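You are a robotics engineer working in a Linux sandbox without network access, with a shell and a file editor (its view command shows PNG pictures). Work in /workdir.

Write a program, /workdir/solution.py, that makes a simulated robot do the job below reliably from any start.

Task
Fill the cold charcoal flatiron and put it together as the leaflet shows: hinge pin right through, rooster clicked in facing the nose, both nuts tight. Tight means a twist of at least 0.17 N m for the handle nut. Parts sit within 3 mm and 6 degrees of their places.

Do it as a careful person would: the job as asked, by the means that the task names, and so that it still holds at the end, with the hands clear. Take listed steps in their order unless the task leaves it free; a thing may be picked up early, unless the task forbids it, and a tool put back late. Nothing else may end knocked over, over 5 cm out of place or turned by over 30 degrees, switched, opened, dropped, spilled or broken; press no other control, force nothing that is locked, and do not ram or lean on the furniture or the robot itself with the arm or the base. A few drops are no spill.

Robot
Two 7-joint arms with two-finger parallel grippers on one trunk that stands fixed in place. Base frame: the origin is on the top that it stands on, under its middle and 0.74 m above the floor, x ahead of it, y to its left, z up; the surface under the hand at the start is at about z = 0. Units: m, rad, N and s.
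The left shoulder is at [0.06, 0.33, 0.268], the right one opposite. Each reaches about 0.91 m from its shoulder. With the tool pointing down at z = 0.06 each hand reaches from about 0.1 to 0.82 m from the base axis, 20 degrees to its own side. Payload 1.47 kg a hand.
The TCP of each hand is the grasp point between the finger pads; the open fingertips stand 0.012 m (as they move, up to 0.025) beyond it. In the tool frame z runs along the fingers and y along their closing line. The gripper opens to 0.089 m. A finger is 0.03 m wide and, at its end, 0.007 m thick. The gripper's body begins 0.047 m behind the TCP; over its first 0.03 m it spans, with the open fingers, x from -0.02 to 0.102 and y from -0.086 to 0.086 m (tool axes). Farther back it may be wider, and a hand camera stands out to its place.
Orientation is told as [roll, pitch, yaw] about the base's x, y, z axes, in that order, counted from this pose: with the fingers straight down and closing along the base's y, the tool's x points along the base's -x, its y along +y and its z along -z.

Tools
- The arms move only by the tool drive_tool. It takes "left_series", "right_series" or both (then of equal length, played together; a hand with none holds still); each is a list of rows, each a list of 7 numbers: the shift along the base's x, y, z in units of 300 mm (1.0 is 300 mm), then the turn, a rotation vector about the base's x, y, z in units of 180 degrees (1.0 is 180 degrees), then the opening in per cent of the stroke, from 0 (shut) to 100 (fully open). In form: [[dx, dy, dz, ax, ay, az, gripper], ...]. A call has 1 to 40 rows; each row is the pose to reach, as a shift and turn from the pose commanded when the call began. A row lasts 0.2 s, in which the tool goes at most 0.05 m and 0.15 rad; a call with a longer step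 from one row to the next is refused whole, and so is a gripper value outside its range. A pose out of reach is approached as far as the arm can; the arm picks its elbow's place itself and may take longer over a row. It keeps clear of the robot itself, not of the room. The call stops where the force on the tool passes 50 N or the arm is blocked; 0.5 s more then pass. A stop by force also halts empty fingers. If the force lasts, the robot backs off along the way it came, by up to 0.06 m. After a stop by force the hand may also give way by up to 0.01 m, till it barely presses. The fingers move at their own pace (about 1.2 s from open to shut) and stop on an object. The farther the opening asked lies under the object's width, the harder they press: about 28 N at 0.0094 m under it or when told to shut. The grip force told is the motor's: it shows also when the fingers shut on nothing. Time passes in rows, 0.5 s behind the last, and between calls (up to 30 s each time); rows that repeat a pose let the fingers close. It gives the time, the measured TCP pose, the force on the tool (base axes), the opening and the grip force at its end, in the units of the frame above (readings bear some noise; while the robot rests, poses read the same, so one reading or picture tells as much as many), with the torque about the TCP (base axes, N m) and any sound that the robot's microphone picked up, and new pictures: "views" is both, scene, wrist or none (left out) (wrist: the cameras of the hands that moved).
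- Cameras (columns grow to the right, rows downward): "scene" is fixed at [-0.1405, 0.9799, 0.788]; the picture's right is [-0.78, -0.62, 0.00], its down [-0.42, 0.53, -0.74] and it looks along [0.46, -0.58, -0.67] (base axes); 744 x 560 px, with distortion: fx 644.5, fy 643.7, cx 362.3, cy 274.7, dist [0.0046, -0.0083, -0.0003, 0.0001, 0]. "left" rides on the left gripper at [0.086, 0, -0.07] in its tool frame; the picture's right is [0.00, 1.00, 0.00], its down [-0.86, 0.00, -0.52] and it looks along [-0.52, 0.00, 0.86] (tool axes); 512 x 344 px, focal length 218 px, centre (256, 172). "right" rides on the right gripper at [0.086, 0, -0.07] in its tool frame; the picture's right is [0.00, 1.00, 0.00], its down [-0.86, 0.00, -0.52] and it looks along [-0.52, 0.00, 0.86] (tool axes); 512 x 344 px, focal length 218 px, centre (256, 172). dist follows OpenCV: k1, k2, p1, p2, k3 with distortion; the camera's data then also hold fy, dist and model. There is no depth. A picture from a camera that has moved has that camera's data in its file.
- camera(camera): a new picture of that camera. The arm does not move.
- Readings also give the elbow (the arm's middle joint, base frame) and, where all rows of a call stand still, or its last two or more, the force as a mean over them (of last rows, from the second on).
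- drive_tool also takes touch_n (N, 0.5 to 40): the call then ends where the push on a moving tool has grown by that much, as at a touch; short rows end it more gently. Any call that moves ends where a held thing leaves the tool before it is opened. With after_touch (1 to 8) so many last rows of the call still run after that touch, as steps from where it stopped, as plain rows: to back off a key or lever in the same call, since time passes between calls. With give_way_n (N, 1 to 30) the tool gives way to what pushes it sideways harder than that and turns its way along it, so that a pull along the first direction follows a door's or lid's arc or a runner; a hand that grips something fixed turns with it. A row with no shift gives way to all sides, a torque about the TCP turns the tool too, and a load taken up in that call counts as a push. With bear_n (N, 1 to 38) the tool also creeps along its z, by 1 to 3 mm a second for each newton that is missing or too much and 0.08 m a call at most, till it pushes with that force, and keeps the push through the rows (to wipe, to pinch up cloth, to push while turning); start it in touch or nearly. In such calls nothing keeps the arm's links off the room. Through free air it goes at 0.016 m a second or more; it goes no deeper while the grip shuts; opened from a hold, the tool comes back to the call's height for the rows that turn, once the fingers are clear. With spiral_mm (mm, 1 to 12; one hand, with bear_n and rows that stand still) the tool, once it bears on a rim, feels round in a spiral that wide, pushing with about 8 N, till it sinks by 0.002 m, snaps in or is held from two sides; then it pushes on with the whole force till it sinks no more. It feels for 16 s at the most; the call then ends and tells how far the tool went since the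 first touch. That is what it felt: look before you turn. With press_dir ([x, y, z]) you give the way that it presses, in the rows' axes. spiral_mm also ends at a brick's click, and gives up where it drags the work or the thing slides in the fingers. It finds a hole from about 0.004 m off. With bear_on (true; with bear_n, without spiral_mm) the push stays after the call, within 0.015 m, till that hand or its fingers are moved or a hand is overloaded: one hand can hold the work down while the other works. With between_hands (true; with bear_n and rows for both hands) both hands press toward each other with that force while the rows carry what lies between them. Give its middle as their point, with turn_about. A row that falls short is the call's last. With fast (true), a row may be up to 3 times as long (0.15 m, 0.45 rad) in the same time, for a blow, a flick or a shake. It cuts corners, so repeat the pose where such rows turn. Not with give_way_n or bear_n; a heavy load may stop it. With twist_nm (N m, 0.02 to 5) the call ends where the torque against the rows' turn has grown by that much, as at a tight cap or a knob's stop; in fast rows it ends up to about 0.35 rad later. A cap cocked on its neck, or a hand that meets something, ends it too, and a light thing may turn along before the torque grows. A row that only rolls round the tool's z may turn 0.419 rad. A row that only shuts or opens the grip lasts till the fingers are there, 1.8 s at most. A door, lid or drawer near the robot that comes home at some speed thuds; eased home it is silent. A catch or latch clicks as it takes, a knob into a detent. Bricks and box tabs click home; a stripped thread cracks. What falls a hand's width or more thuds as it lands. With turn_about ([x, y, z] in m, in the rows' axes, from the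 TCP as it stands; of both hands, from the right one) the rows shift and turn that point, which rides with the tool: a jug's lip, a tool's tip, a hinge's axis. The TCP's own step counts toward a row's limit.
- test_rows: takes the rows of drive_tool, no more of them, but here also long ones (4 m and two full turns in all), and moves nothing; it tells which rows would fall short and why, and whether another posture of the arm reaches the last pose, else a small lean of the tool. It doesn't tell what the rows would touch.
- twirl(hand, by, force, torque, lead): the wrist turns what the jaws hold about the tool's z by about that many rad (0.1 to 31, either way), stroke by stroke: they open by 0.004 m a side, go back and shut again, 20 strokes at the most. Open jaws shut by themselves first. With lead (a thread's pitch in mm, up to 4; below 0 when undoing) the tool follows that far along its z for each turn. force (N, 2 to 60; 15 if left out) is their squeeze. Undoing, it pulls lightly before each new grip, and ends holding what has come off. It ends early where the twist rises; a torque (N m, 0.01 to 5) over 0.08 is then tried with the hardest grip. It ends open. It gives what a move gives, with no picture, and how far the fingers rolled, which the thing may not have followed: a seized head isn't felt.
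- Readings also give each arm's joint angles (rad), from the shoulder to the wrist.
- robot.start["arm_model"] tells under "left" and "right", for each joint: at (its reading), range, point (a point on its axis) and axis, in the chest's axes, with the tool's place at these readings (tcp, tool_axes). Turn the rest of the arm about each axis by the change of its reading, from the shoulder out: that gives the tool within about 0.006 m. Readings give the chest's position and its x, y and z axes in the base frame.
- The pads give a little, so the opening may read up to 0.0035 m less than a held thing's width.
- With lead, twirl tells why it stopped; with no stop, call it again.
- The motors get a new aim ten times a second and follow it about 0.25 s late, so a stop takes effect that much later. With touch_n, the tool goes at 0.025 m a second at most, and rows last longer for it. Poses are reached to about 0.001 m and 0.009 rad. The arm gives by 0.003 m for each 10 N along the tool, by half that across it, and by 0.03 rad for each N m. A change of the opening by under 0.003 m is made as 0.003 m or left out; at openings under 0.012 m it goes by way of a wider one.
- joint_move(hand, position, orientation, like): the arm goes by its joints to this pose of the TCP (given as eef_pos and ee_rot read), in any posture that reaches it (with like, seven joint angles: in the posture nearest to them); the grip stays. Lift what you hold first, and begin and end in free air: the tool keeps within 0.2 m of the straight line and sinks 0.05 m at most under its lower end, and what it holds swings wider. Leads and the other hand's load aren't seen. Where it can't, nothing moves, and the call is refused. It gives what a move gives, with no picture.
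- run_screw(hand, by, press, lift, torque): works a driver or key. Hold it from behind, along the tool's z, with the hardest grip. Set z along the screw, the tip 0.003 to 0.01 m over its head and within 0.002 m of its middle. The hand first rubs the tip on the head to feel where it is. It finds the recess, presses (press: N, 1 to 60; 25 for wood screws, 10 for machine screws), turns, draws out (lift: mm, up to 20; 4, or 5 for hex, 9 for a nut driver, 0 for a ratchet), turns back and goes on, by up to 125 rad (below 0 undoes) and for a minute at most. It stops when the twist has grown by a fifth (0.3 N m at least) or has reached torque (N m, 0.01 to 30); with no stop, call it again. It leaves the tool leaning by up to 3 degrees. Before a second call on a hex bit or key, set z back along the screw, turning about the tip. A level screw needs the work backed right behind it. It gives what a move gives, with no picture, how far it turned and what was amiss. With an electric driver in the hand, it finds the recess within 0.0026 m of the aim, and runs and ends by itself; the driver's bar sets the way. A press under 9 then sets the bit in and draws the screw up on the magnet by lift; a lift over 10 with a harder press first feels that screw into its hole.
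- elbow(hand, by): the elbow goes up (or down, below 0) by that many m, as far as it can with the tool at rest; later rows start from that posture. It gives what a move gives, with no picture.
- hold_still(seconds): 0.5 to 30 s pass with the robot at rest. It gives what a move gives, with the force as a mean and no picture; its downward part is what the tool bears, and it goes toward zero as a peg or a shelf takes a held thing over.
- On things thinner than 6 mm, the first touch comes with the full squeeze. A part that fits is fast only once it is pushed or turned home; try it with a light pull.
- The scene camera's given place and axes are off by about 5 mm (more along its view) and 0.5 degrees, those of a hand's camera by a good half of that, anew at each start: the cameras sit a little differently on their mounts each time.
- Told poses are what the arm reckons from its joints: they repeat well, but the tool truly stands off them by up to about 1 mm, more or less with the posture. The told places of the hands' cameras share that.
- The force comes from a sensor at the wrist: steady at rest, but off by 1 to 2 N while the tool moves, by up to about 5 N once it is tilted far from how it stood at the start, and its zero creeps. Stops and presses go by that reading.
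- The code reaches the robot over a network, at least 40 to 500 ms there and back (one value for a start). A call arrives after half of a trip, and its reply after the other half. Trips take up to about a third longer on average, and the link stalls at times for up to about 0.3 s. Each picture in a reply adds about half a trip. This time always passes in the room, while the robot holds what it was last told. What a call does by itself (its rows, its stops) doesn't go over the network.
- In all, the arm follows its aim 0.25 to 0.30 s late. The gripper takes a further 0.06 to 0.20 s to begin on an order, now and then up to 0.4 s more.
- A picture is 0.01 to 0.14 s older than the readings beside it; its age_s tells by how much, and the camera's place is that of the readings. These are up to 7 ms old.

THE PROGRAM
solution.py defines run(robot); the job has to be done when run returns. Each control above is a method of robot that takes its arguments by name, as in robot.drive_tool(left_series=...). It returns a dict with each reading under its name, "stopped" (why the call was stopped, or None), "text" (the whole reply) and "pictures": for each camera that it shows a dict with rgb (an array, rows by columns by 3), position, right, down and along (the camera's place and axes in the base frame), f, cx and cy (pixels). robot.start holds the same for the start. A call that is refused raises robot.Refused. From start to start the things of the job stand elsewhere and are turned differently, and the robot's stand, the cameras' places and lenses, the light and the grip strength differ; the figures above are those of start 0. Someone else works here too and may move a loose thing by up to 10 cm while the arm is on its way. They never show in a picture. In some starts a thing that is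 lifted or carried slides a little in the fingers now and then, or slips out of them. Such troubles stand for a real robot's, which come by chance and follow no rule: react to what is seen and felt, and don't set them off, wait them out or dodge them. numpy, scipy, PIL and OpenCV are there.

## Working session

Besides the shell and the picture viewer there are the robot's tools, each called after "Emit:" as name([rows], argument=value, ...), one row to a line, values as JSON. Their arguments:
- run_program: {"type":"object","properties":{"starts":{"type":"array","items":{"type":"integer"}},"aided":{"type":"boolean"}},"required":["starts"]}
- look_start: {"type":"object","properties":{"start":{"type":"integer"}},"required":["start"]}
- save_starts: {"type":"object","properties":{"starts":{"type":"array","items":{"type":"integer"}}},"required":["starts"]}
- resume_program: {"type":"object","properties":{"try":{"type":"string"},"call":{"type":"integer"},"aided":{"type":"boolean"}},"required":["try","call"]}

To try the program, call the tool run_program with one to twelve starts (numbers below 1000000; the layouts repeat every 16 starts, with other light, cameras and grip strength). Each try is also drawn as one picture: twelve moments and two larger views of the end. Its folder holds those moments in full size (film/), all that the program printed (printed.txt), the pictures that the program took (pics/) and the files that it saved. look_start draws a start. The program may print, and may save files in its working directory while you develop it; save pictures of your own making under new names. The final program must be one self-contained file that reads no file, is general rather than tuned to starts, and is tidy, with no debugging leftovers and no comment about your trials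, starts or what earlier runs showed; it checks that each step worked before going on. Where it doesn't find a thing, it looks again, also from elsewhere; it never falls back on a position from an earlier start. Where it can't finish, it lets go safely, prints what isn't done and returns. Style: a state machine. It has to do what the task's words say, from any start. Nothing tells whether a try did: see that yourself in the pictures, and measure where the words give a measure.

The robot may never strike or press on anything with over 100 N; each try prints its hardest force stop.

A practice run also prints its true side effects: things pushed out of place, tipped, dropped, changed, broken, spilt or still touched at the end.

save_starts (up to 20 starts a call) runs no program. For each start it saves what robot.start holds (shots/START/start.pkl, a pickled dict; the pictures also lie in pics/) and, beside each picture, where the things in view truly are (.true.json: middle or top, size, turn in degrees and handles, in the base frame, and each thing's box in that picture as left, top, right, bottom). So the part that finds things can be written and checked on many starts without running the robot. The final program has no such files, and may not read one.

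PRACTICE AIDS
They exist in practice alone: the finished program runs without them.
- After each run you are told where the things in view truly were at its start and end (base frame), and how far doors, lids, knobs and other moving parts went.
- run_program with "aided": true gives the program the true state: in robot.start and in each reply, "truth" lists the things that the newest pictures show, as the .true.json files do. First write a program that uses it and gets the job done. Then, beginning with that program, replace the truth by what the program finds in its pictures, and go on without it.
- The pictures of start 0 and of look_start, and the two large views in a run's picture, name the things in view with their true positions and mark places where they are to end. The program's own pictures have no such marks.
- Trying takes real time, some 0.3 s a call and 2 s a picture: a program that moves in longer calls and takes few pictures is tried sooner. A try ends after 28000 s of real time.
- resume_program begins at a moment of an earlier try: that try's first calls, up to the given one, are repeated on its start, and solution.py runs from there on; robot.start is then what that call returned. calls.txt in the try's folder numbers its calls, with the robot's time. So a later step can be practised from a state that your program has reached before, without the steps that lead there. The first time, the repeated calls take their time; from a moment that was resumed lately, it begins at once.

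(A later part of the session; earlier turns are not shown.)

```bash
cd /workdir && wc -l src/* && cat src/00_head.py src/10_shape.py src/20_parts.py src/25_catalogue.py
```

```text
   87 src/00_head.py
  115 src/10_shape.py
  163 src/20_parts.py
  133 src/25_catalogue.py
  216 src/30_view.py
  160 src/35_find.py
   91 src/40_kin.py
   82 src/45_world.py
  120 src/50_arm.py
  167 src/55_ways.py
  170 src/60_lookout.py
  119 src/65_plan.py
  195 src/70_job.py
 1818 total
"""Fill a cold charcoal flatiron and put it together as its leaflet shows."""
from dataclasses import dataclass, field, replace
from functools import cache, cached_property
from itertools import islice, product

import cv2
import numpy as np
from scipy.spatial import ConvexHull, cKDTree
from scipy.spatial.transform import Rotation

MM = 0.001
DEG = np.pi / 180
EX, EY, EZ = np.eye(3)
HANDS = ("left", "right")
FULL_OPENING = 0.089
ARM_RADIUS = 0.06
BENCH = (0.76, 0.39)    # the arms stay this near to the board's middle: along it, and beyond it
THREAD_PITCH = 1.0      # mm
NUT_TORQUE = 0.25       # N m, safely over the 0.17 that is asked
SURE = 0.4              # with this much evidence a thing counts as seen
AWKWARD = 3.0           # postures with more strain than this are a last resort


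# --------------------------------------------------------------------------
# Rigid poses (4 x 4 matrices)
# --------------------------------------------------------------------------

def unit(v):
    v = np.asarray(v, float)
    return v / np.maximum(np.linalg.norm(v, axis=-1, keepdims=True), 1e-12)


def norm(v):
    return float(np.linalg.norm(v))


def wrap(angle):
    return (angle + np.pi) % (2 * np.pi) - np.pi


def rotation(vector):
    return cv2.Rodrigues(np.array(vector, float))[0]


def rotvec(matrix):
    return Rotation.from_matrix(matrix[:3, :3]).as_rotvec()


def pose(position=(0, 0, 0), matrix=np.eye(3)):
    T = np.eye(4)
    T[:3, :3], T[:3, 3] = matrix[:3, :3], position
    return T


def shift(x=0.0, y=0.0, z=0.0):
    return pose((x, y, z))


def turn(axis, angle):
    return pose(matrix=rotation(np.asarray(axis) * angle))


def inverse(T):
    return pose(-T[:3, 3] @ T[:3, :3], T[:3, :3].T)


def apply(T, points):
    return np.asarray(points) @ T[:3, :3].T + T[:3, 3]


def heading(T):
    return np.arctan2(T[1, 0], T[0, 0])


def flat(T, z):
    """The pose T standing level at a height."""
    return pose((*T[:2, 3], z)) @ turn(EZ, heading(T))


def gap(A, B):
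    """Shift and rotation vector (outer axes) that lead from pose A to pose B."""
    return np.r_[B[:3, 3] - A[:3, 3], rotvec(B[:3, :3] @ A[:3, :3].T)]


def nudge(T, step):
    """The pose T after a shift and a turn about its own origin (see gap)."""
    return pose(T[:3, 3] + step[:3], rotation(step[3:]) @ T[:3, :3])


# --------------------------------------------------------------------------
# Shapes of the parts (sizes in mm)
# --------------------------------------------------------------------------

def ring(outline, level, axis=2):
    """A flat outline placed at a level along one axis."""
    return np.roll(np.c_[outline, np.full(len(outline), level)], axis + 1, axis=1) * MM


def circle(radius, centre=(0, 0), corners=20):
    angles = np.arange(corners) * 2 * np.pi / corners
    return np.c_[np.cos(angles), np.sin(angles)] * radius + centre


def oblong(x0, x1, y0, y1):
    return np.array([(x0, y0), (x1, y0), (x1, y1), (x0, y1)], float)


def mirrored(xs, half_widths):
    side = np.c_[xs, half_widths]
    return np.r_[side * (1, -1), side[::-1]]


class Shape:
    """Convex solids, which hide and obstruct, and the edges that a camera sees."""

    def __init__(self, spacing=2.5):
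        self.spacing = spacing * MM
        self.solids, self.lines = [], []

    def block(self, outline, low, high, axis=2):
        """A solid whose edges are not looked for."""
        self.solids.append(np.r_[ring(outline, low, axis), ring(outline, high, axis)])

    def edges(self, starts, ends, left, right, outline_only=False, weight=1.0):
        """Straight edges between faces with the normals left and right."""
        n = len(starts)
        self.lines.append(np.c_[starts, ends, np.broadcast_to(left, (n, 3)),
                                np.broadcast_to(right, (n, 3)),
                                np.broadcast_to(outline_only, n), np.full(n, weight)])

    def loft(self, low, high, rims=(1, 1), weight=1.0, solid=True):
        """A body between two counter-clockwise rings; rims weighs the rings' edges."""
        up = unit(np.cross(low, np.roll(low, -1, 0)).sum(0))
        sides = unit(np.cross(np.roll(low + high, -1, 0) - low - high, high - low))
        before = np.roll(sides, 1, 0)
        self.edges(low, high, before, sides, (before * sides).sum(1) > 0.8, weight)
        for points, normal, share in zip((low, high), (-up, up), rims):
            if share:
                self.edges(points, np.roll(points, -1, 0), normal, sides, weight=weight * share)
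        if solid:
            self.solids.append(np.r_[low, high])

    def prism(self, outline, low, high, axis=2, **options):
        self.loft(ring(outline, low, axis), ring(outline, high, axis), **options)

    def cone(self, radii, levels, centre=(0, 0), axis=2, **options):
        self.loft(*(ring(circle(r, centre), z, axis) for r, z in zip(radii, levels)), **options)

    def opening(self, outline, level, axis=2, facing=1, weight=1.0):
        """The rim of a hole in a face."""
        points, normal = ring(outline, level, axis), np.eye(3)[axis] * facing
        self.edges(points, np.roll(points, -1, 0), normal, normal, weight=weight)

    def done(self):
        lines = np.vstack(self.lines)
        spans = lines[:, 3:6] - lines[:, :3]
        lengths = np.linalg.norm(spans, axis=1)
        counts = np.maximum(1, np.round(lengths / self.spacing)).astype(int)
        index = np.repeat(np.arange(len(lines)), counts)
        along = np.concatenate([(np.arange(n) + 0.5) / n for n in counts])
        self.points = lines[index, :3] + spans[index] * along[:, None]
        self.tangents = unit(spans)[index]
        self.left, self.right = lines[index, 6:9], lines[index, 9:12]
        self.outline_only = lines[index, 12] > 0
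        self.weights = (lines[:, 13] * lengths / counts / self.spacing)[index]
        hulls = [ConvexHull(solid) for solid in self.solids]
        faces = [np.unique(hull.equations.round(6), axis=0) for hull in hulls]
        self.planes = np.vstack(faces).astype(np.float32)
        self.first_planes = np.cumsum([0] + [len(f) for f in faces[:-1]])
        self.corners = np.vstack(self.solids)
        self.skin = np.r_[self.corners, self.points]
        self.skin = self.skin[np.unique((self.skin / (2 * MM)).round(), axis=0, return_index=True)[1]]
        self.low, self.high = self.corners.min(0), self.corners.max(0)
        self.middle, self.radius = (self.low + self.high) / 2, norm(self.high - self.low) / 2
        self.centre = np.average([s.mean(0) for s in self.solids], 0, [hull.volume for hull in hulls])
        trials = np.random.default_rng(0).uniform(self.low, self.high, (3000, 3))
        self.inner = trials[self.distance(trials) < -0.5 * MM][:60]
        return self

    def facing(self, eye):
        """The edge points that show from the eye's side (in the shape's frame)."""
        left, right = (((eye - self.points) * normals).sum(1) > 0 for normals in (self.left, self.right))
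        return np.flatnonzero(np.where(self.outline_only, left != right, left | right))

    def hides(self, eye, points):
        """Which points are hidden from the eye (both in the shape's frame)."""
        rays, to_middle = points - eye, self.middle - eye
        share = np.clip(rays @ to_middle / (rays * rays).sum(1), 0, 1)
        hidden = np.linalg.norm(rays * share[:, None] - to_middle, axis=1) < self.radius
        if hidden.any():
            height = (self.planes[:, :3] @ eye + self.planes[:, 3] + 0.2 * MM).astype(np.float32)
            rate = self.planes[:, :3] @ rays[hidden].T.astype(np.float32) + np.float32(1e-12)
            crossing = -height[:, None] / rate
            enter = np.maximum.reduceat(np.where(rate < 0, crossing, 0), self.first_planes)
            leave = np.minimum.reduceat(np.where(rate > 0, crossing, 1), self.first_planes)
            hidden[hidden] = (enter < leave).any(0)
        return hidden

    def distance(self, points):
        """A lower bound on each point's distance; below zero inside."""
        heights = self.planes[:, :3] @ points.T.astype(np.float32) + self.planes[:, 3:]
        return np.maximum.reduceat(heights, self.first_planes).min(0)


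SOLE = ([-105.8, -88, -70, -45, -15, 20, 55, 84.3], [0.8, 14.7, 25.8, 36.8, 43.9, 46.9, 46.4, 42.9])
POSTS = (-39.8, 52.2)
NOSE_HOLE = -83.2
HINGE = (71, 95.7)
BOARD_TOP = 9 * MM
SOCKET = (-120, 75)
CRADLE = (155, 80)


def body_shape():
    s = Shape()
    s.prism(mirrored(*SOLE), 0, 62, rims=(0.2, 1), solid=False)
    xs = [-68, -45, -15, 20, 55, 79.4]
    outer = np.interp(xs, *SOLE)
    inner = outer - 5.1 * np.array([1.12, 1.06, 1.01, 1, 1, 1])
    s.opening(mirrored(xs, inner), 62)
    s.opening(circle(4, (NOSE_HOLE, 0)), 62)
    s.block(mirrored(*SOLE), 0, 12)
    s.block(mirrored(SOLE[0][:3], SOLE[1][:3]), 0, 62)
    s.block(oblong(79.4, 84.3, -42.9, 42.9), 0, 62)
    for side in (1, -1):
        for i in range(5):
            s.block([(xs[j], side * w[j]) for j in (i, i + 1) for w in (inner, outer)], 0, 62)
        faces = sorted((side * 12.9, side * 20.6))
        s.prism(oblong(85.4, 105.2, *faces), 46.6, 81)
        for y, facing in zip(faces, (-1, 1)):
            s.opening(circle(3.7, HINGE), y, 1, facing)
    return s.done()


def lid_shape():
    s = Shape()
    s.prism(mirrored(*SOLE), 5, 11, rims=(0.5, 1))
    s.block(mirrored([-66, -15, 20, 78], [20, 37, 40, 36]), 0, 5)
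    for x in POSTS:
        s.prism(circle(9, (x, 0)), 11, 23)
        s.prism(circle(5.5, (x, 0)), 23, 69)
        s.prism(circle(3, (x, 0)), 69, 103, rims=(0, 1))
    s.prism(np.array([(11, 74.4), (22.5, 74.4), (22.5, 104.5), (6.3, 104.5), (6.3, 85.3)]), -12, 12, 1)
    s.opening(circle(5.1, (NOSE_HOLE, 0)), 11)
    return s.done()


def grate_shape():
    s = Shape()
    s.prism(mirrored([-72, -50, -20, 15, 48, 72], [19.9, 30.1, 37, 39.9, 39.4, 36.6]), 6, 10, rims=(0.3, 1))
    s.block(mirrored([-58, 60], [18, 30]), 0, 6)
    for x in (-34.5, -0.5, 33.5, 67.5):
        s.prism(oblong(x - 2, x + 2, -28, 28), 10, 16, weight=0.2)
    s.prism(oblong(-2.5, 1.5, -12, 12), 16, 36, rims=(0, 1), weight=0.5)
    for x in (-50, -25, -11, 9, 23, 43, 57):
        s.opening(oblong(x - 1.7, x + 1.7, -21, 21), 10, weight=0.5)
    return s.done()


def briquette_shape():
    s = Shape()
    s.prism(circle(13.86, corners=6), -27, 27, 0)
    for side in (1, -1):
        s.opening(circle(3), side * 27, 0, side)
    return s.done()


def pin_shape():
    s = Shape(1.5)
    s.prism(circle(7.7), -30, -17.3, 0)
    s.prism(circle(3), -17.3, 25, 0, rims=(0, 0))
    s.cone((3, 1.3), (25, 30), axis=0, rims=(0, 1))
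    return s.done()


def rooster_shape():
    s = Shape(1.5)
    outline = np.array([
        (3.5, -3.6), (3.5, 3.7), (9.9, 3.6), (12.4, 8.8), (17.1, 15.5), (24.9, 19), (33.6, 17.9),
        (37.4, 12.9), (34.6, 8.1), (27.1, 5.9), (24.1, 1), (25.9, -3.7), (33, -4.7), (38.1, -4.1),
        (37.8, -6.7), (40.9, -8.9), (37.4, -10.7), (38.9, -13.7), (34.5, -13.8), (31.9, -18.2),
        (29.3, -13.3), (19.8, -14.7), (12.8, -10.5), (9.9, -3)])
    s.prism(outline[::-1], -3.5, 3.5, 1, solid=False)
    for piece in ([0, 1, 2, 23], [2, 3, 4, 9, 10, 21, 22, 23], [4, 5, 6, 7, 8, 9],
                  [10, 11, 12, 13, 15, 17, 20, 21], [18, 19, 20]):
        s.block(outline[piece], -3.5, 3.5, 1)
    s.prism(circle(9), 0, 3)
    s.prism(circle(3.7), -17, 0, rims=(0, 0))
    s.cone((1.5, 3.7), (-21, -17), rims=(1, 0))
    return s.done()


def shield_shape():
    s = Shape()
    s.prism(oblong(-61, 61, -23, 23), 0, 2, rims=(0, 0.5))
    for y in (-25, 23):
        s.prism(oblong(-61, 61, y, y + 2), 0, 11, rims=(0.5, 0.7))
    for x in (-46, 46):
        s.opening(circle(6.2, (x, 0)), 2, weight=2)
    return s.done()


def handle_shape():
    s = Shape()
    s.prism(mirrored([-66, -64.4, -60.6, 60.6, 64.4, 66], [8.6, 12.4, 14, 14, 12.4, 8.6]), 1.5, 20.5)
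    s.block(oblong(-62, 62, -11, 11), 0, 22)
    for x in (-46, 46):
        s.opening(circle(4.5, (x, 0)), 22, weight=2)
    return s.done()


def nut_shape():
    s = Shape(1.5)
    s.prism(circle(12.2), 4, 14)
    s.prism(circle(8), 0, 4, rims=(0.5, 0))
    s.opening(circle(3.2), 14)
    return s.done()


def board_shape():
    s = Shape(5)
    s.prism(oblong(-375, 375, -140, 140), 0, 9, rims=(0, 1))
    s.prism(oblong(-12.5, 12.5, -12.5, 12.5) + SOCKET, 9, 33, weight=2)
    s.opening(oblong(-4.5, 4.5, -4.5, 4.5) + SOCKET, 33, weight=4)
    s.block(oblong(-4, 4, -29, -18) + CRADLE, 9, 18)
    s.block(oblong(-6.5, 6.5, -10, 20) + CRADLE, 9, 23)
    return s.done()


def leaflet_shape():
    s = Shape(8)
    sheet = [(-210, -97, 0), (210, -97, 0), (210, 38, 265), (-210, 38, 265)]
    s.loft((np.array(sheet) + (0, 4, -2)) * MM, np.array(sheet) * MM, rims=(0, 1))
    s.block([(0, 0), (38, 250), (97, 0)], -210, 210, 0)
    return s.done()


def columns_shape(shoulders, radii):
    s = Shape(10)
    for centre, radius in zip([*shoulders, np.zeros(3)], [*radii, 50]):
        s.prism(circle(radius, centre[:2] / MM, 16), 0, 280 + 0.75 * radius)
    return s.done()


def fingertip(width):
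    """How far the fingertips stand beyond the TCP at this opening."""
    return np.sqrt(0.055 ** 2 - (width / 2 - 0.009) ** 2) - 0.030


@cache
def gripper_shape(millimetres):
    s = Shape(4)
    pad, tip = millimetres / 2, fingertip(millimetres * MM) / MM
    for side in (1, -1):
        def section(half_width, near, far, z):
            return ring(oblong(-half_width, half_width, *sorted((side * near, side * far))), z)
        s.loft(section(15, pad, pad + 7, tip - 37), section(15, pad, pad + 7, tip))
        s.loft(section(8, pad + 7, pad + 13, tip - 38), section(8, pad + 7, pad + 12.7, tip - 9))
        s.loft(section(15, pad + 4, pad + 38, tip - 62), section(15, pad + 2, pad + 18, tip - 39))
        s.loft(section(17, 15, 45 + pad / 2, -77), section(17, pad + 4, pad + 41, tip - 62))
    s.prism(oblong(-20, 20, -30, 30), -77, -47)
    s.prism(oblong(-38, 38, -52, 52), -150, -77)
    s.loft(ring(oblong(30, 60, -12, 12), -135), ring(oblong(70, 104, -18, 18), -90))
    s.prism(oblong(70, 104, -18, 18), -90, -62)
    return s.done()


# --------------------------------------------------------------------------
# The parts: how they look, how they lie and how they can be held
# --------------------------------------------------------------------------

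DOWN = turn(EY, np.pi)
UPRIGHT = np.eye(4)


@dataclass(eq=False)
class Grasp:
    """The tool's pose in a part's frame and the part's width there."""
    tool: np.ndarray
    width: float


def pinches(points, yaws, width, depth, leans=(0,), frame=UPRIGHT):
    """Grasps from above on points (mm) with the pads' lowest corner a depth under them."""
    grasps = []
    for point, yaw, lean in product(points, np.radians(yaws), np.radians(leans)):
        slope = abs(np.sin(lean))
        inset = min(15, depth / (2 * slope + 1e-9))
        beyond = (depth - inset * slope) / np.cos(lean) * MM - fingertip(width * MM)
        grasps.append(Grasp(pose(np.array(point) * MM) @ frame @ turn(EZ, yaw) @ DOWN @ turn(EY, lean)
                            @ shift(np.sign(lean) * (15 - inset) * MM, 0, beyond), width * MM))
    return grasps


def spins(axis, count, through=(0, 0, 0)):
    centre = pose(np.array(through) * MM)
    return [centre @ turn(axis, 2 * np.pi * i / count) @ inverse(centre) for i in range(count)]


@dataclass(eq=False)
class Part:
    name: str
    shape: Shape
    tint: str
    holds: list = field(default_factory=list)         # grasps with which it can be fitted
    spare_holds: list = field(default_factory=list)   # grasps that only serve to lay it out better
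    symmetries: list = field(default_factory=lambda: [UPRIGHT])
    rests: list = field(default_factory=lambda: [UPRIGHT])   # how it can lie, the usual way first


LEANS = (0, 15, -15, 30, -30, 42, -42, 54, -54)
BOARD = Part("board", board_shape(), "blue")
LEAFLET = Part("leaflet", leaflet_shape(), "pale")
BODY = Part("body", body_shape(), "iron")
GRATE = Part("grate", grate_shape(), "rust",
             pinches([(-0.5, 0, 27)], (90, -90), 4, 12, LEANS[:3]),
             pinches([(-0.5, 0, 28)], (90, -90), 4, 15, LEANS))
BRIQUETTE = Part("briquette", briquette_shape(), "coal",
                 pinches([(0, y, 8) for y in (0, -4)], (90, -90), 54, 4),
                 pinches([(0, 0, 2)], (90, -90), 54, 11, LEANS)
                 + pinches([(0, 0, 0), (16, 0, 0)], (0, 180), 26, 9, LEANS)
                 + pinches([(0, 0, 0)], (0, 180), 24, 1, LEANS[:5], turn(EX, 30 * DEG)),
                 [a @ b for a in spins(EX, 6) for b in spins(EZ, 2)])
LID = Part("lid", lid_shape(), "iron",
           pinches([(POSTS[1], 0, 55)], (90, -90), 11, 18),
           pinches([(x, 0, 55) for x in POSTS], (90, -90), 11, 16, LEANS))
PIN = Part("hinge pin", pin_shape(), "pale",
           pinches([(-34, 0, 0)], (0,), 15.4, 4, frame=turn(EX, 35 * DEG)),
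           pinches([(-24, 0, 0)], (0, 180), 15.4, 5),
           spins(EX, 18))
ROOSTER = Part("rooster", rooster_shape(), "brass",
               pinches([(0, 0, 22)], (0,), 7.9, 13),
               [grasp for side in (turn(EX, 98 * DEG), turn(EX, -98 * DEG)) for grasp in
                pinches([(0.4, 0, 30)], (90, -90), 36.5, 3.4, (0, 36, -36, 48, -48), side)
                + pinches([(0, 0, -17)], (90, -90), 7.4, 3, frame=side)
                + pinches([(-3, 0, 10)], (0, 180), 61, 4.5, LEANS[:5], side)],
               rests=[turn(EX, 98 * DEG), turn(EX, -98 * DEG)])
SHIELD = Part("heat shield", shield_shape(), "pale",
              pinches([(0, 0, 7)], (0, 180), 50, 5),
              pinches([(x, 0, 8) for x in (0, 35)], (0, 180), 50, 6, LEANS),
              spins(EZ, 2))
HANDLE = Part("handle", handle_shape(), "red",
              pinches([(0, 0, 13)], (0, 180), 28, 7),
              pinches([(x, 0, z) for x in (0, 30) for z in (13, 19)], (0, 180), 28, 9, LEANS),
              spins(EZ, 2))
NUT = Part("nut", nut_shape(), "brass",
           pinches([(0, 0, 8)], range(0, 360, 30), 24.8, 5),
           pinches([(0, 0, 9)], (0,), 24.8, 6, LEANS),
           spins(EZ, 24))


# --------------------------------------------------------------------------
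# The leaflet's steps (mm; x runs from the iron's nose to its heel)
# --------------------------------------------------------------------------

def place(x, y, z, yaw=0):
    return pose(np.array([x, y, z]) * MM) @ turn(EZ, yaw * DEG)


@dataclass(eq=False)
class Step:
    name: str
    part: Part
    guide: Part             # what the part is lined up with
    seat: np.ndarray        # where it ends, in the guide's frame
    gates: list             # where, counted from the seat, it is lined up on its way in
    short: float = 0        # how far before the seat the way in ends
    play: float = 0.75      # how far it may be off and still go in
    force: float = 2.0      # the push that tells it has met something (N)
    way: tuple = (0, 0, -1)


STEPS = [
    Step("grate", GRATE, BODY, place(5.7, 0, 12), [(0, 0, 57)], play=1.5),
    Step("front briquette", BRIQUETTE, BODY, place(-11.8, 0, 34, 90), [(0, 0, 46)], short=18, play=1.2),
    Step("middle briquette", BRIQUETTE, BODY, place(22.2, 0, 34, 90), [(0, 0, 46)], short=18, play=1.2),
    Step("rear briquette", BRIQUETTE, BODY, place(56.2, 0, 34, 90), [(0, 0, 46)], short=18, play=1.2),
    Step("lid", LID, BODY, place(0, 0, 57), [(-3, 0, 26), (0, 0, 10)], play=1.0),
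    Step("hinge pin", PIN, BODY, place(HINGE[1], -4, HINGE[0], 90), [(0, -52, 0)],
         play=1.2, force=4, way=(0, 1, 0)),
    Step("rooster", ROOSTER, LID, place(NOSE_HOLE, 0, 11), [(0, 0, 26)], short=2, play=1.2, force=3),
    Step("heat shield", SHIELD, LID, place(6.2, 0, 23), [(0, 0, 86), (0, 0, 51)]),
    Step("handle", HANDLE, LID, place(6.2, 0, 69), [(0, 0, 40)]),
    Step("front nut", NUT, LID, place(POSTS[0], 0, 91), [(0, 0, 24)], short=6),
    Step("rear nut", NUT, LID, place(POSTS[1], 0, 91), [(0, 0, 24)], short=6)]
STAND_UP = Step("rooster in its block", ROOSTER, BOARD, place(*SOCKET, 33), [(0, 0, 27)],
                short=6, play=1.5, force=3)


def variants(step):
    """The block takes the rooster any way round, and a briquette may be let go a little aslant."""
    if step is STAND_UP:
        return [replace(step, seat=step.seat @ spin) for spin in spins(EZ, 12)]
    if step.part is BRIQUETTE:
        return [replace(step, seat=step.seat @ place(0, 0, 9) @ turn(EY, slant * DEG) @ place(0, 0, -9),
                        short=step.short + 0.7 * abs(slant), gates=[(0, 0, 46 + 0.5 * abs(slant))])
                for slant in (0, 4, -4, 8, -8)]
    return [step]
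```

```bash
cd /workdir && cat src/45_world.py src/50_arm.py src/55_ways.py
```

```text
# --------------------------------------------------------------------------
# What stands where
# --------------------------------------------------------------------------

class Trouble(Exception):
    """A step went wrong; the state machine decides what follows."""


@dataclass(eq=False)
class Thing:
    part: Part
    pose: np.ndarray

    @property
    def middle(self):
        return apply(self.pose, self.part.shape.middle)

    @property
    def inner(self):
        return apply(self.pose, self.part.shape.inner)


class World:
    """All that has been seen: the board, the iron as far as it is built, and the rest."""

    def __init__(self):
        self.things, self.iron, self.board = [], [], None
        self.unseen = 0.27      # below this height there may be things not yet known
        self.shifted = False    # the iron or the board was not where it had been

    def others(self, *without):
        return [thing for thing in self.things if thing not in without]

    def loose(self, part):
        return [thing for thing in self.others(*self.iron) if thing.part is part]

    def top(self, without):
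        """The height of the tallest part."""
        return max([self.unseen, 0.12] + [apply(thing.pose, thing.part.shape.corners)[:, 2].max()
                                          for thing in self.others(without) if thing.part.holds])

    def move(self, thing, T):
        """Put a thing at a pose; what is built into the iron goes with it."""
        change = T @ inverse(thing.pose)
        for each in self.iron if thing in self.iron else [thing]:
            each.pose = change @ each.pose

    def guide(self, step):
        return next(thing for thing in self.things if thing.part is step.guide)

    def seat(self, step, offset=(0, 0, 0)):
        return self.guide(step).pose @ place(*offset) @ step.seat


def separation(shape, T, things, far=0.03):
    """The least distance between a shape at T and the things, up to far."""
    least = far
    for thing in things:
        other, relative = thing.part.shape, inverse(thing.pose) @ T
        for a, b, into_b in ((shape, other, relative), (other, shape, inverse(relative))):
            if b.distance(apply(into_b, a.middle[None]))[0] > a.radius + least:
                break
            points = apply(into_b, a.skin)
            points = points[((points > b.low - least) & (points < b.high + least)).all(1)]
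            if len(points):
                least = min(least, b.distance(points).min())
    return least


def in_sight(eye, points, things):
    """Which points none of the things hides from the eye."""
    seen = np.ones(len(points), bool)
    for thing in things:
        back = inverse(thing.pose)
        seen[seen] = ~thing.part.shape.hides(apply(back, eye), apply(back, points[seen]))
    return seen


def lowest(shape, T):
    return (shape.corners @ T[2, :3]).min() + T[2, 3]


# --------------------------------------------------------------------------
# One arm
# --------------------------------------------------------------------------

class Arm:
    """The calls that move one arm, and what they read back."""

    def __init__(self, robot, hand):
        self.robot, self.hand = robot, hand
        self.kinematics = Kinematics(robot.start, hand)
        self.mount = CAMERA_MOUNT
        self.load = self.hold = None    # the thing in the fingers, and its pose in the tool's frame
        self.haven = None               # the last pose in free air before close work
        self.note(robot.start)
        self.aim, self.opening = self.tool, self.width

    def note(self, reply):
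        def value(name):
            return np.array(reply[f"{self.hand}_{name}"], float)
        self.reply = reply
        self.tool = pose(value("eef_pos"), Rotation.from_euler("xyz", value("ee_rot")).as_matrix()) @ DOWN
        self.posture, self.width = value("joint angles"), float(value("grip_width"))
        self.force = value("force")
        if self.load:
            self.load.pose = self.tool @ self.hold

    def mind_load(self):
        if self.load and self.reply["stopped"]:
            self.note(self.robot.hold_still(seconds=0.6))
        if self.load and self.width < 1.2 * MM:
            name, self.load = self.load.part.name, None
            raise Trouble(f"the {name} has left the fingers")

    def look(self):
        self.note(self.robot.hold_still(seconds=0.5))
        self.mind_load()
        return View(self.robot.camera(camera=self.hand)["pictures"][self.hand], self)

    def series(self, poses):
        """Rows that lead through the poses, counted from the pose last commanded."""
        scale = np.repeat([0.3, np.pi], 3)
        percent = float(np.clip(100 * self.opening / FULL_OPENING, 0, 100))
        return {f"{self.hand}_series": [(gap(self.aim, T) / scale).tolist() + [percent] for T in poses]}

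    def can_follow(self, poses):
        some = [poses[i] for i in np.unique(np.linspace(0, len(poses) - 1, 30).astype(int))]
        try:
            return "short" not in self.robot.test_rows(**self.series(some))["text"]
        except self.robot.Refused:
            return False

    def follow(self, poses, **options):
        """Go through the poses, a row each; tells whether the way was free."""
        for first in range(0, len(poses), 40):
            rows = poses[first:first + 40]
            self.note(self.robot.drive_tool(**self.series(rows), **options))
            stopped, short = self.reply["stopped"], "out of reach" in self.reply["text"]
            self.aim = nearest_on([self.aim] + rows, self.tool) if stopped or short else rows[-1]
            self.mind_load()
            if stopped or short and apart(self.tool, rows[-1]) > 4 * MM:
                return False
        return True

    def line(self, goal, speed=0.1, **options):
        return self.follow(between(self.aim, goal, speed), **options)

    def lines(self, *goals):
        marks = [self.aim, *goals]
        return self.follow([T for a, b in zip(marks, marks[1:]) if apart(a, b) > MM for T in between(a, b, 0.14)])

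    def slide(self, vector, speed, **options):
        return self.line(pose(vector) @ self.aim, speed, **options)

    def steer(self, goal, speed, **options):
        """Like line, allowing for how far the tool stands off its aim."""
        return self.line(nudge(self.aim, gap(self.tool, goal)), speed, **options)

    def grip(self, opening):
        self.opening = opening
        self.follow([self.aim])

    def swing(self, posture, goal):
        """Go by the joints to a pose, in the given posture."""
        angles = Rotation.from_matrix((goal @ DOWN)[:3, :3]).as_euler("xyz")
        self.note(self.robot.joint_move(hand=self.hand, position=goal[:3, 3].tolist(),
                                        orientation=angles.tolist(), like=posture.tolist()))
        stopped = self.reply["stopped"]
        self.aim = self.tool if stopped else goal
        self.mind_load()
        return not stopped

    def twirl(self, by, torque):
        """Turn a nut along its thread; tells whether the twist rose to the torque."""
        self.note(self.robot.twirl(hand=self.hand, by=by, force=20, torque=torque,
                                   lead=float(np.sign(by)) * THREAD_PITCH))
        self.aim, self.opening = self.tool, self.width
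        return "torque asked" in str(self.reply["stopped"])


def between(start, goal, speed):
    """Poses a row apart on the straight way to the goal."""
    step = gap(start, goal)
    stride = speed * 0.2
    count = int(max(norm(step[:3]) / stride, norm(step[3:]) / min(0.14, 8 * stride))) + 1
    return [nudge(start, step * (i + 1) / count) for i in range(count)]


def nearest_on(poses, tool):
    """Where on a way the tool has stopped; the tool's own pose if that is off the way."""
    fine = [T for a, b in zip(poses, poses[1:]) for T in (nudge(a, gap(a, b) * i / 10) for i in range(11))]
    nearest = min(fine, key=lambda T: apart(T, tool))
    return nearest if apart(nearest, tool) < 3 * MM else tool


def apart(A, B, lever=0.05):
    """How far two poses differ, with turns counted at the end of a lever."""
    step = gap(A, B)
    return norm(step[:3]) + lever * norm(step[3:])


# --------------------------------------------------------------------------
# Postures and ways that keep clear of everything
# --------------------------------------------------------------------------

class Ways:
    """Moves the arms among the known things."""

    def __init__(self, robot, world):
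        self.robot, self.world = robot, world
        self.arms = [Arm(robot, hand) for hand in HANDS]
        world.things.append(self.columns(46, 46))
        self.berths = dict(zip(self.arms, (self.columns(68, 132), self.columns(132, 68))))

    def columns(self, *radii):
        """The robot's own columns; the controller keeps each hand farther from the other arm's."""
        shoulders = [arm.kinematics.shoulder for arm in self.arms]
        return Thing(Part("robot", columns_shape(shoulders, radii), "pale"), UPRIGHT)

    def other(self, arm):
        return self.arms[arm is self.arms[0]]

    def handiest(self, point):
        return sorted(self.arms, key=lambda arm: abs(norm((point - arm.kinematics.shoulder)[:2]) - 0.3))

    def room(self, arm, tool, opening, without=None):
        """The free space round the gripper."""
        shape = gripper_shape(round(opening / MM))
        berth = separation(shape, tool, [self.berths[arm]])
        return min(separation(shape, tool, self.world.others(without)), lowest(shape, tool) - self.world.unseen,
                   berth + 15 * MM if berth > 4 * MM else -MM)

    def arm_room(self, arm, postures):
        """The free space round the elbow, forearm and wrist in each posture."""
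        balls = arm.kinematics.balls(postures)
        points = balls.reshape(-1, 3)
        free = points[:, 2].copy()
        for thing in self.world.things + [self.berths[arm]]:
            if thing.part.shape.high[2] > 0.06:
                free = np.minimum(free, thing.part.shape.distance(apply(inverse(thing.pose), points)))
        if self.world.board:
            along, across = apply(inverse(self.world.board.pose), points).T[:2]
            free = np.minimum.reduce([free, BENCH[0] - abs(along), BENCH[1] - across])
        return free.reshape(balls.shape[:2]).min(1) - ARM_RADIUS

    def posture(self, arm, tool, near=None):
        """The easiest clear posture for a pose and its cost, or None and infinity."""
        postures = arm.kinematics.postures(tool)
        costs = arm.kinematics.strain(postures)
        if near is not None:
            costs = 0.3 * costs + ((postures - near) ** 2).sum(1)
        best = np.argsort(costs)[:12]
        if len(best):
            best = best[self.arm_room(arm, postures[best]) > 5 * MM]
        return (postures[best[0]], costs[best[0]]) if len(best) else (None, np.inf)

    def clearance(self, arm, postures):
        """The least free space round the arm, its gripper and its load in these postures."""
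        least = self.arm_room(arm, postures).min() + 10 * MM
        for tool in arm.kinematics.links(postures)[:, 7]:
            least = min(least, self.room(arm, tool, arm.width, arm.load))
            if arm.load:
                shape, T = arm.load.part.shape, tool @ arm.hold
                least = min(least, separation(shape, T, self.world.others(arm.load)), lowest(shape, T))
        return least

    def route(self, arm, goal, posture, heights):
        """Stations (posture, pose) of the lowest clear way: up, out, across, back and down."""
        ends = [(arm.posture, arm.aim), (posture, goal)]
        needed = min(18 * MM, self.clearance(arm, np.array([arm.posture, posture])) - 2 * MM)

        def station(end, height, out):
            T = shift(out, 0, max(0, height - end[1][2, 3])) @ end[1]
            return end if apart(T, end[1]) < 10 * MM else (self.posture(arm, T, end[0])[0], T)

        def clear(a, b):
            return a is b or a is not None and b is not None and needed <= self.clearance(
                arm, np.linspace(a, b, 4 + int(abs(b - a).max() * 10)))

        detours = product(heights, (0, 0.07, -0.07, 0.14))
        for height, out in sorted(detours, key=lambda detour: detour[0] + 4 * abs(detour[1])):
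            stations = [station(ends[0], height, 0), station(ends[0], height, out),
                        station(ends[1], height, out), station(ends[1], height, 0)]
            if all(q is not None for q, _ in stations) and all(
                    clear(a[0], b[0]) for a, b in zip(stations, stations[1:])):
                return stations + ends[1:]
        raise Trouble("no clear way for the arm")

    def make_room(self, arm, postures):
        """Send the other arm aside if these postures come near it."""
        other = self.other(arm)
        theirs = np.r_[other.kinematics.balls(other.posture)[0], [other.tool[:3, 3], other.kinematics.shoulder]]
        mine = np.r_[arm.kinematics.balls(postures).reshape(-1, 3), arm.kinematics.links(postures)[:, 7, :3, 3]]
        if cKDTree(theirs).query(mine)[0].min() < 0.30:
            self.park(other)

    def park(self, arm):
        """Turn an arm outward, as far as the bench allows."""
        shoulder, board = arm.kinematics.shoulder, self.world.board
        for angle in np.radians([75, 55, 35, 15, 0]) * np.sign(shoulder[1]):
            goal = pose(shoulder * (1, 1, 0)) @ turn(EZ, angle) @ shift(0.34, 0, 0.31) @ turn(EZ, np.pi) @ DOWN
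            posture, _ = self.posture(arm, goal)
            if board and posture is not None and abs((inverse(board.pose) @ goal)[0, 3]) < BENCH[0] - 0.15:
                break
        if apart(arm.tool, goal) > 20 * MM:
            self.swing(arm, self.high_route(arm, goal, posture))

    def travel(self, arm, goal, then=None):
        """Bring the tool to a pose in free air, in a posture that suits the pose it takes then."""
        posture, _ = self.posture(arm, goal, None if then is None else self.posture(arm, then)[0])
        if posture is None:
            raise Trouble("a pose is out of reach")
        self.make_room(arm, np.linspace(arm.posture, posture, 10))
        arm.haven = None
        if not (arm.load and self.carry(arm, self.route(arm, goal, posture, np.arange(0.06, 0.4, 0.04)))):
            self.swing(arm, self.high_route(arm, goal, posture))
        arm.haven = goal

    def high_route(self, arm, goal, posture):
        """A move by the joints may sink on its way, so it has to begin and end over everything."""
        hanging = arm.tool[2, 3] - lowest(arm.load.part.shape, arm.load.pose) if arm.load else 0
        least = self.world.top(arm.load) + 0.055 + max(0.025, hanging)
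        return self.route(arm, goal, posture, min(least, 0.32) + np.arange(5) * 0.04)

    def carry(self, arm, stations):
        """Take a load along a route by rows, which is gentler; tells whether the arm can."""
        (_, up), (first, out), (last, back), (_, over), (_, goal) = stations
        shares = (1 - np.cos(np.linspace(0, np.pi, 4 + int(abs(last - first).max() * 12)))) / 2
        marks = [arm.aim, up, out, *arm.kinematics.links(first + shares[1:-1, None] * (last - first))[:, 7],
                 back, over, goal]
        rows = [T for a, b in zip(marks, marks[1:]) for T in between(a, b, 0.12)]
        if not arm.can_follow(rows):
            return False
        if not arm.follow(rows):
            raise Trouble("the arm was stopped on its way")
        return True

    def swing(self, arm, stations):
        (_, up), (_, out), (last, back), (_, over), (_, goal) = stations
        try:
            arrived = arm.lines(up, out) and arm.swing(last, back) and arm.lines(over, goal)
        except self.robot.Refused as refusal:
            raise Trouble(f"the arm cannot get there ({refusal})") from None
        if not arrived:
            raise Trouble("the arm was stopped on its way")

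    def hover(self, arm, target, height, yaws, thing=None):
        """Hold the camera about a height over the target, in the handiest way that shows the thing."""
        options = [(2 * AWKWARD, None)]
        for extra, lean, yaw in product((0, 0.04, 0.09, 0.14), np.radians([0, 15, 30, -15]), yaws):
            goal = (pose(target) @ turn(EZ, yaw) @ turn(EY, -lean)
                    @ shift(0.086 - 0.36 * (height + extra), 0, height + extra - 0.07) @ DOWN)
            cost, least = 2 * abs(lean) + 12 * extra, min(cost for cost, _ in options)
            if thing and cost < least:
                cost += 4 - 4 * in_sight((goal @ arm.mount)[:3, 3], thing.inner, self.world.others(thing)).mean()
            if cost < least:
                posture, strain = self.posture(arm, goal)
                if strain < AWKWARD and self.room(arm, goal, FULL_OPENING) > 15 * MM:
                    options.append((cost + strain + 0.1 * abs(posture - arm.posture).max(), goal))
        for _, goal in sorted(options[1:], key=lambda option: option[0])[:3]:
            try:
                self.travel(arm, goal)
                return True
            except Trouble:
                continue
        return False
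```

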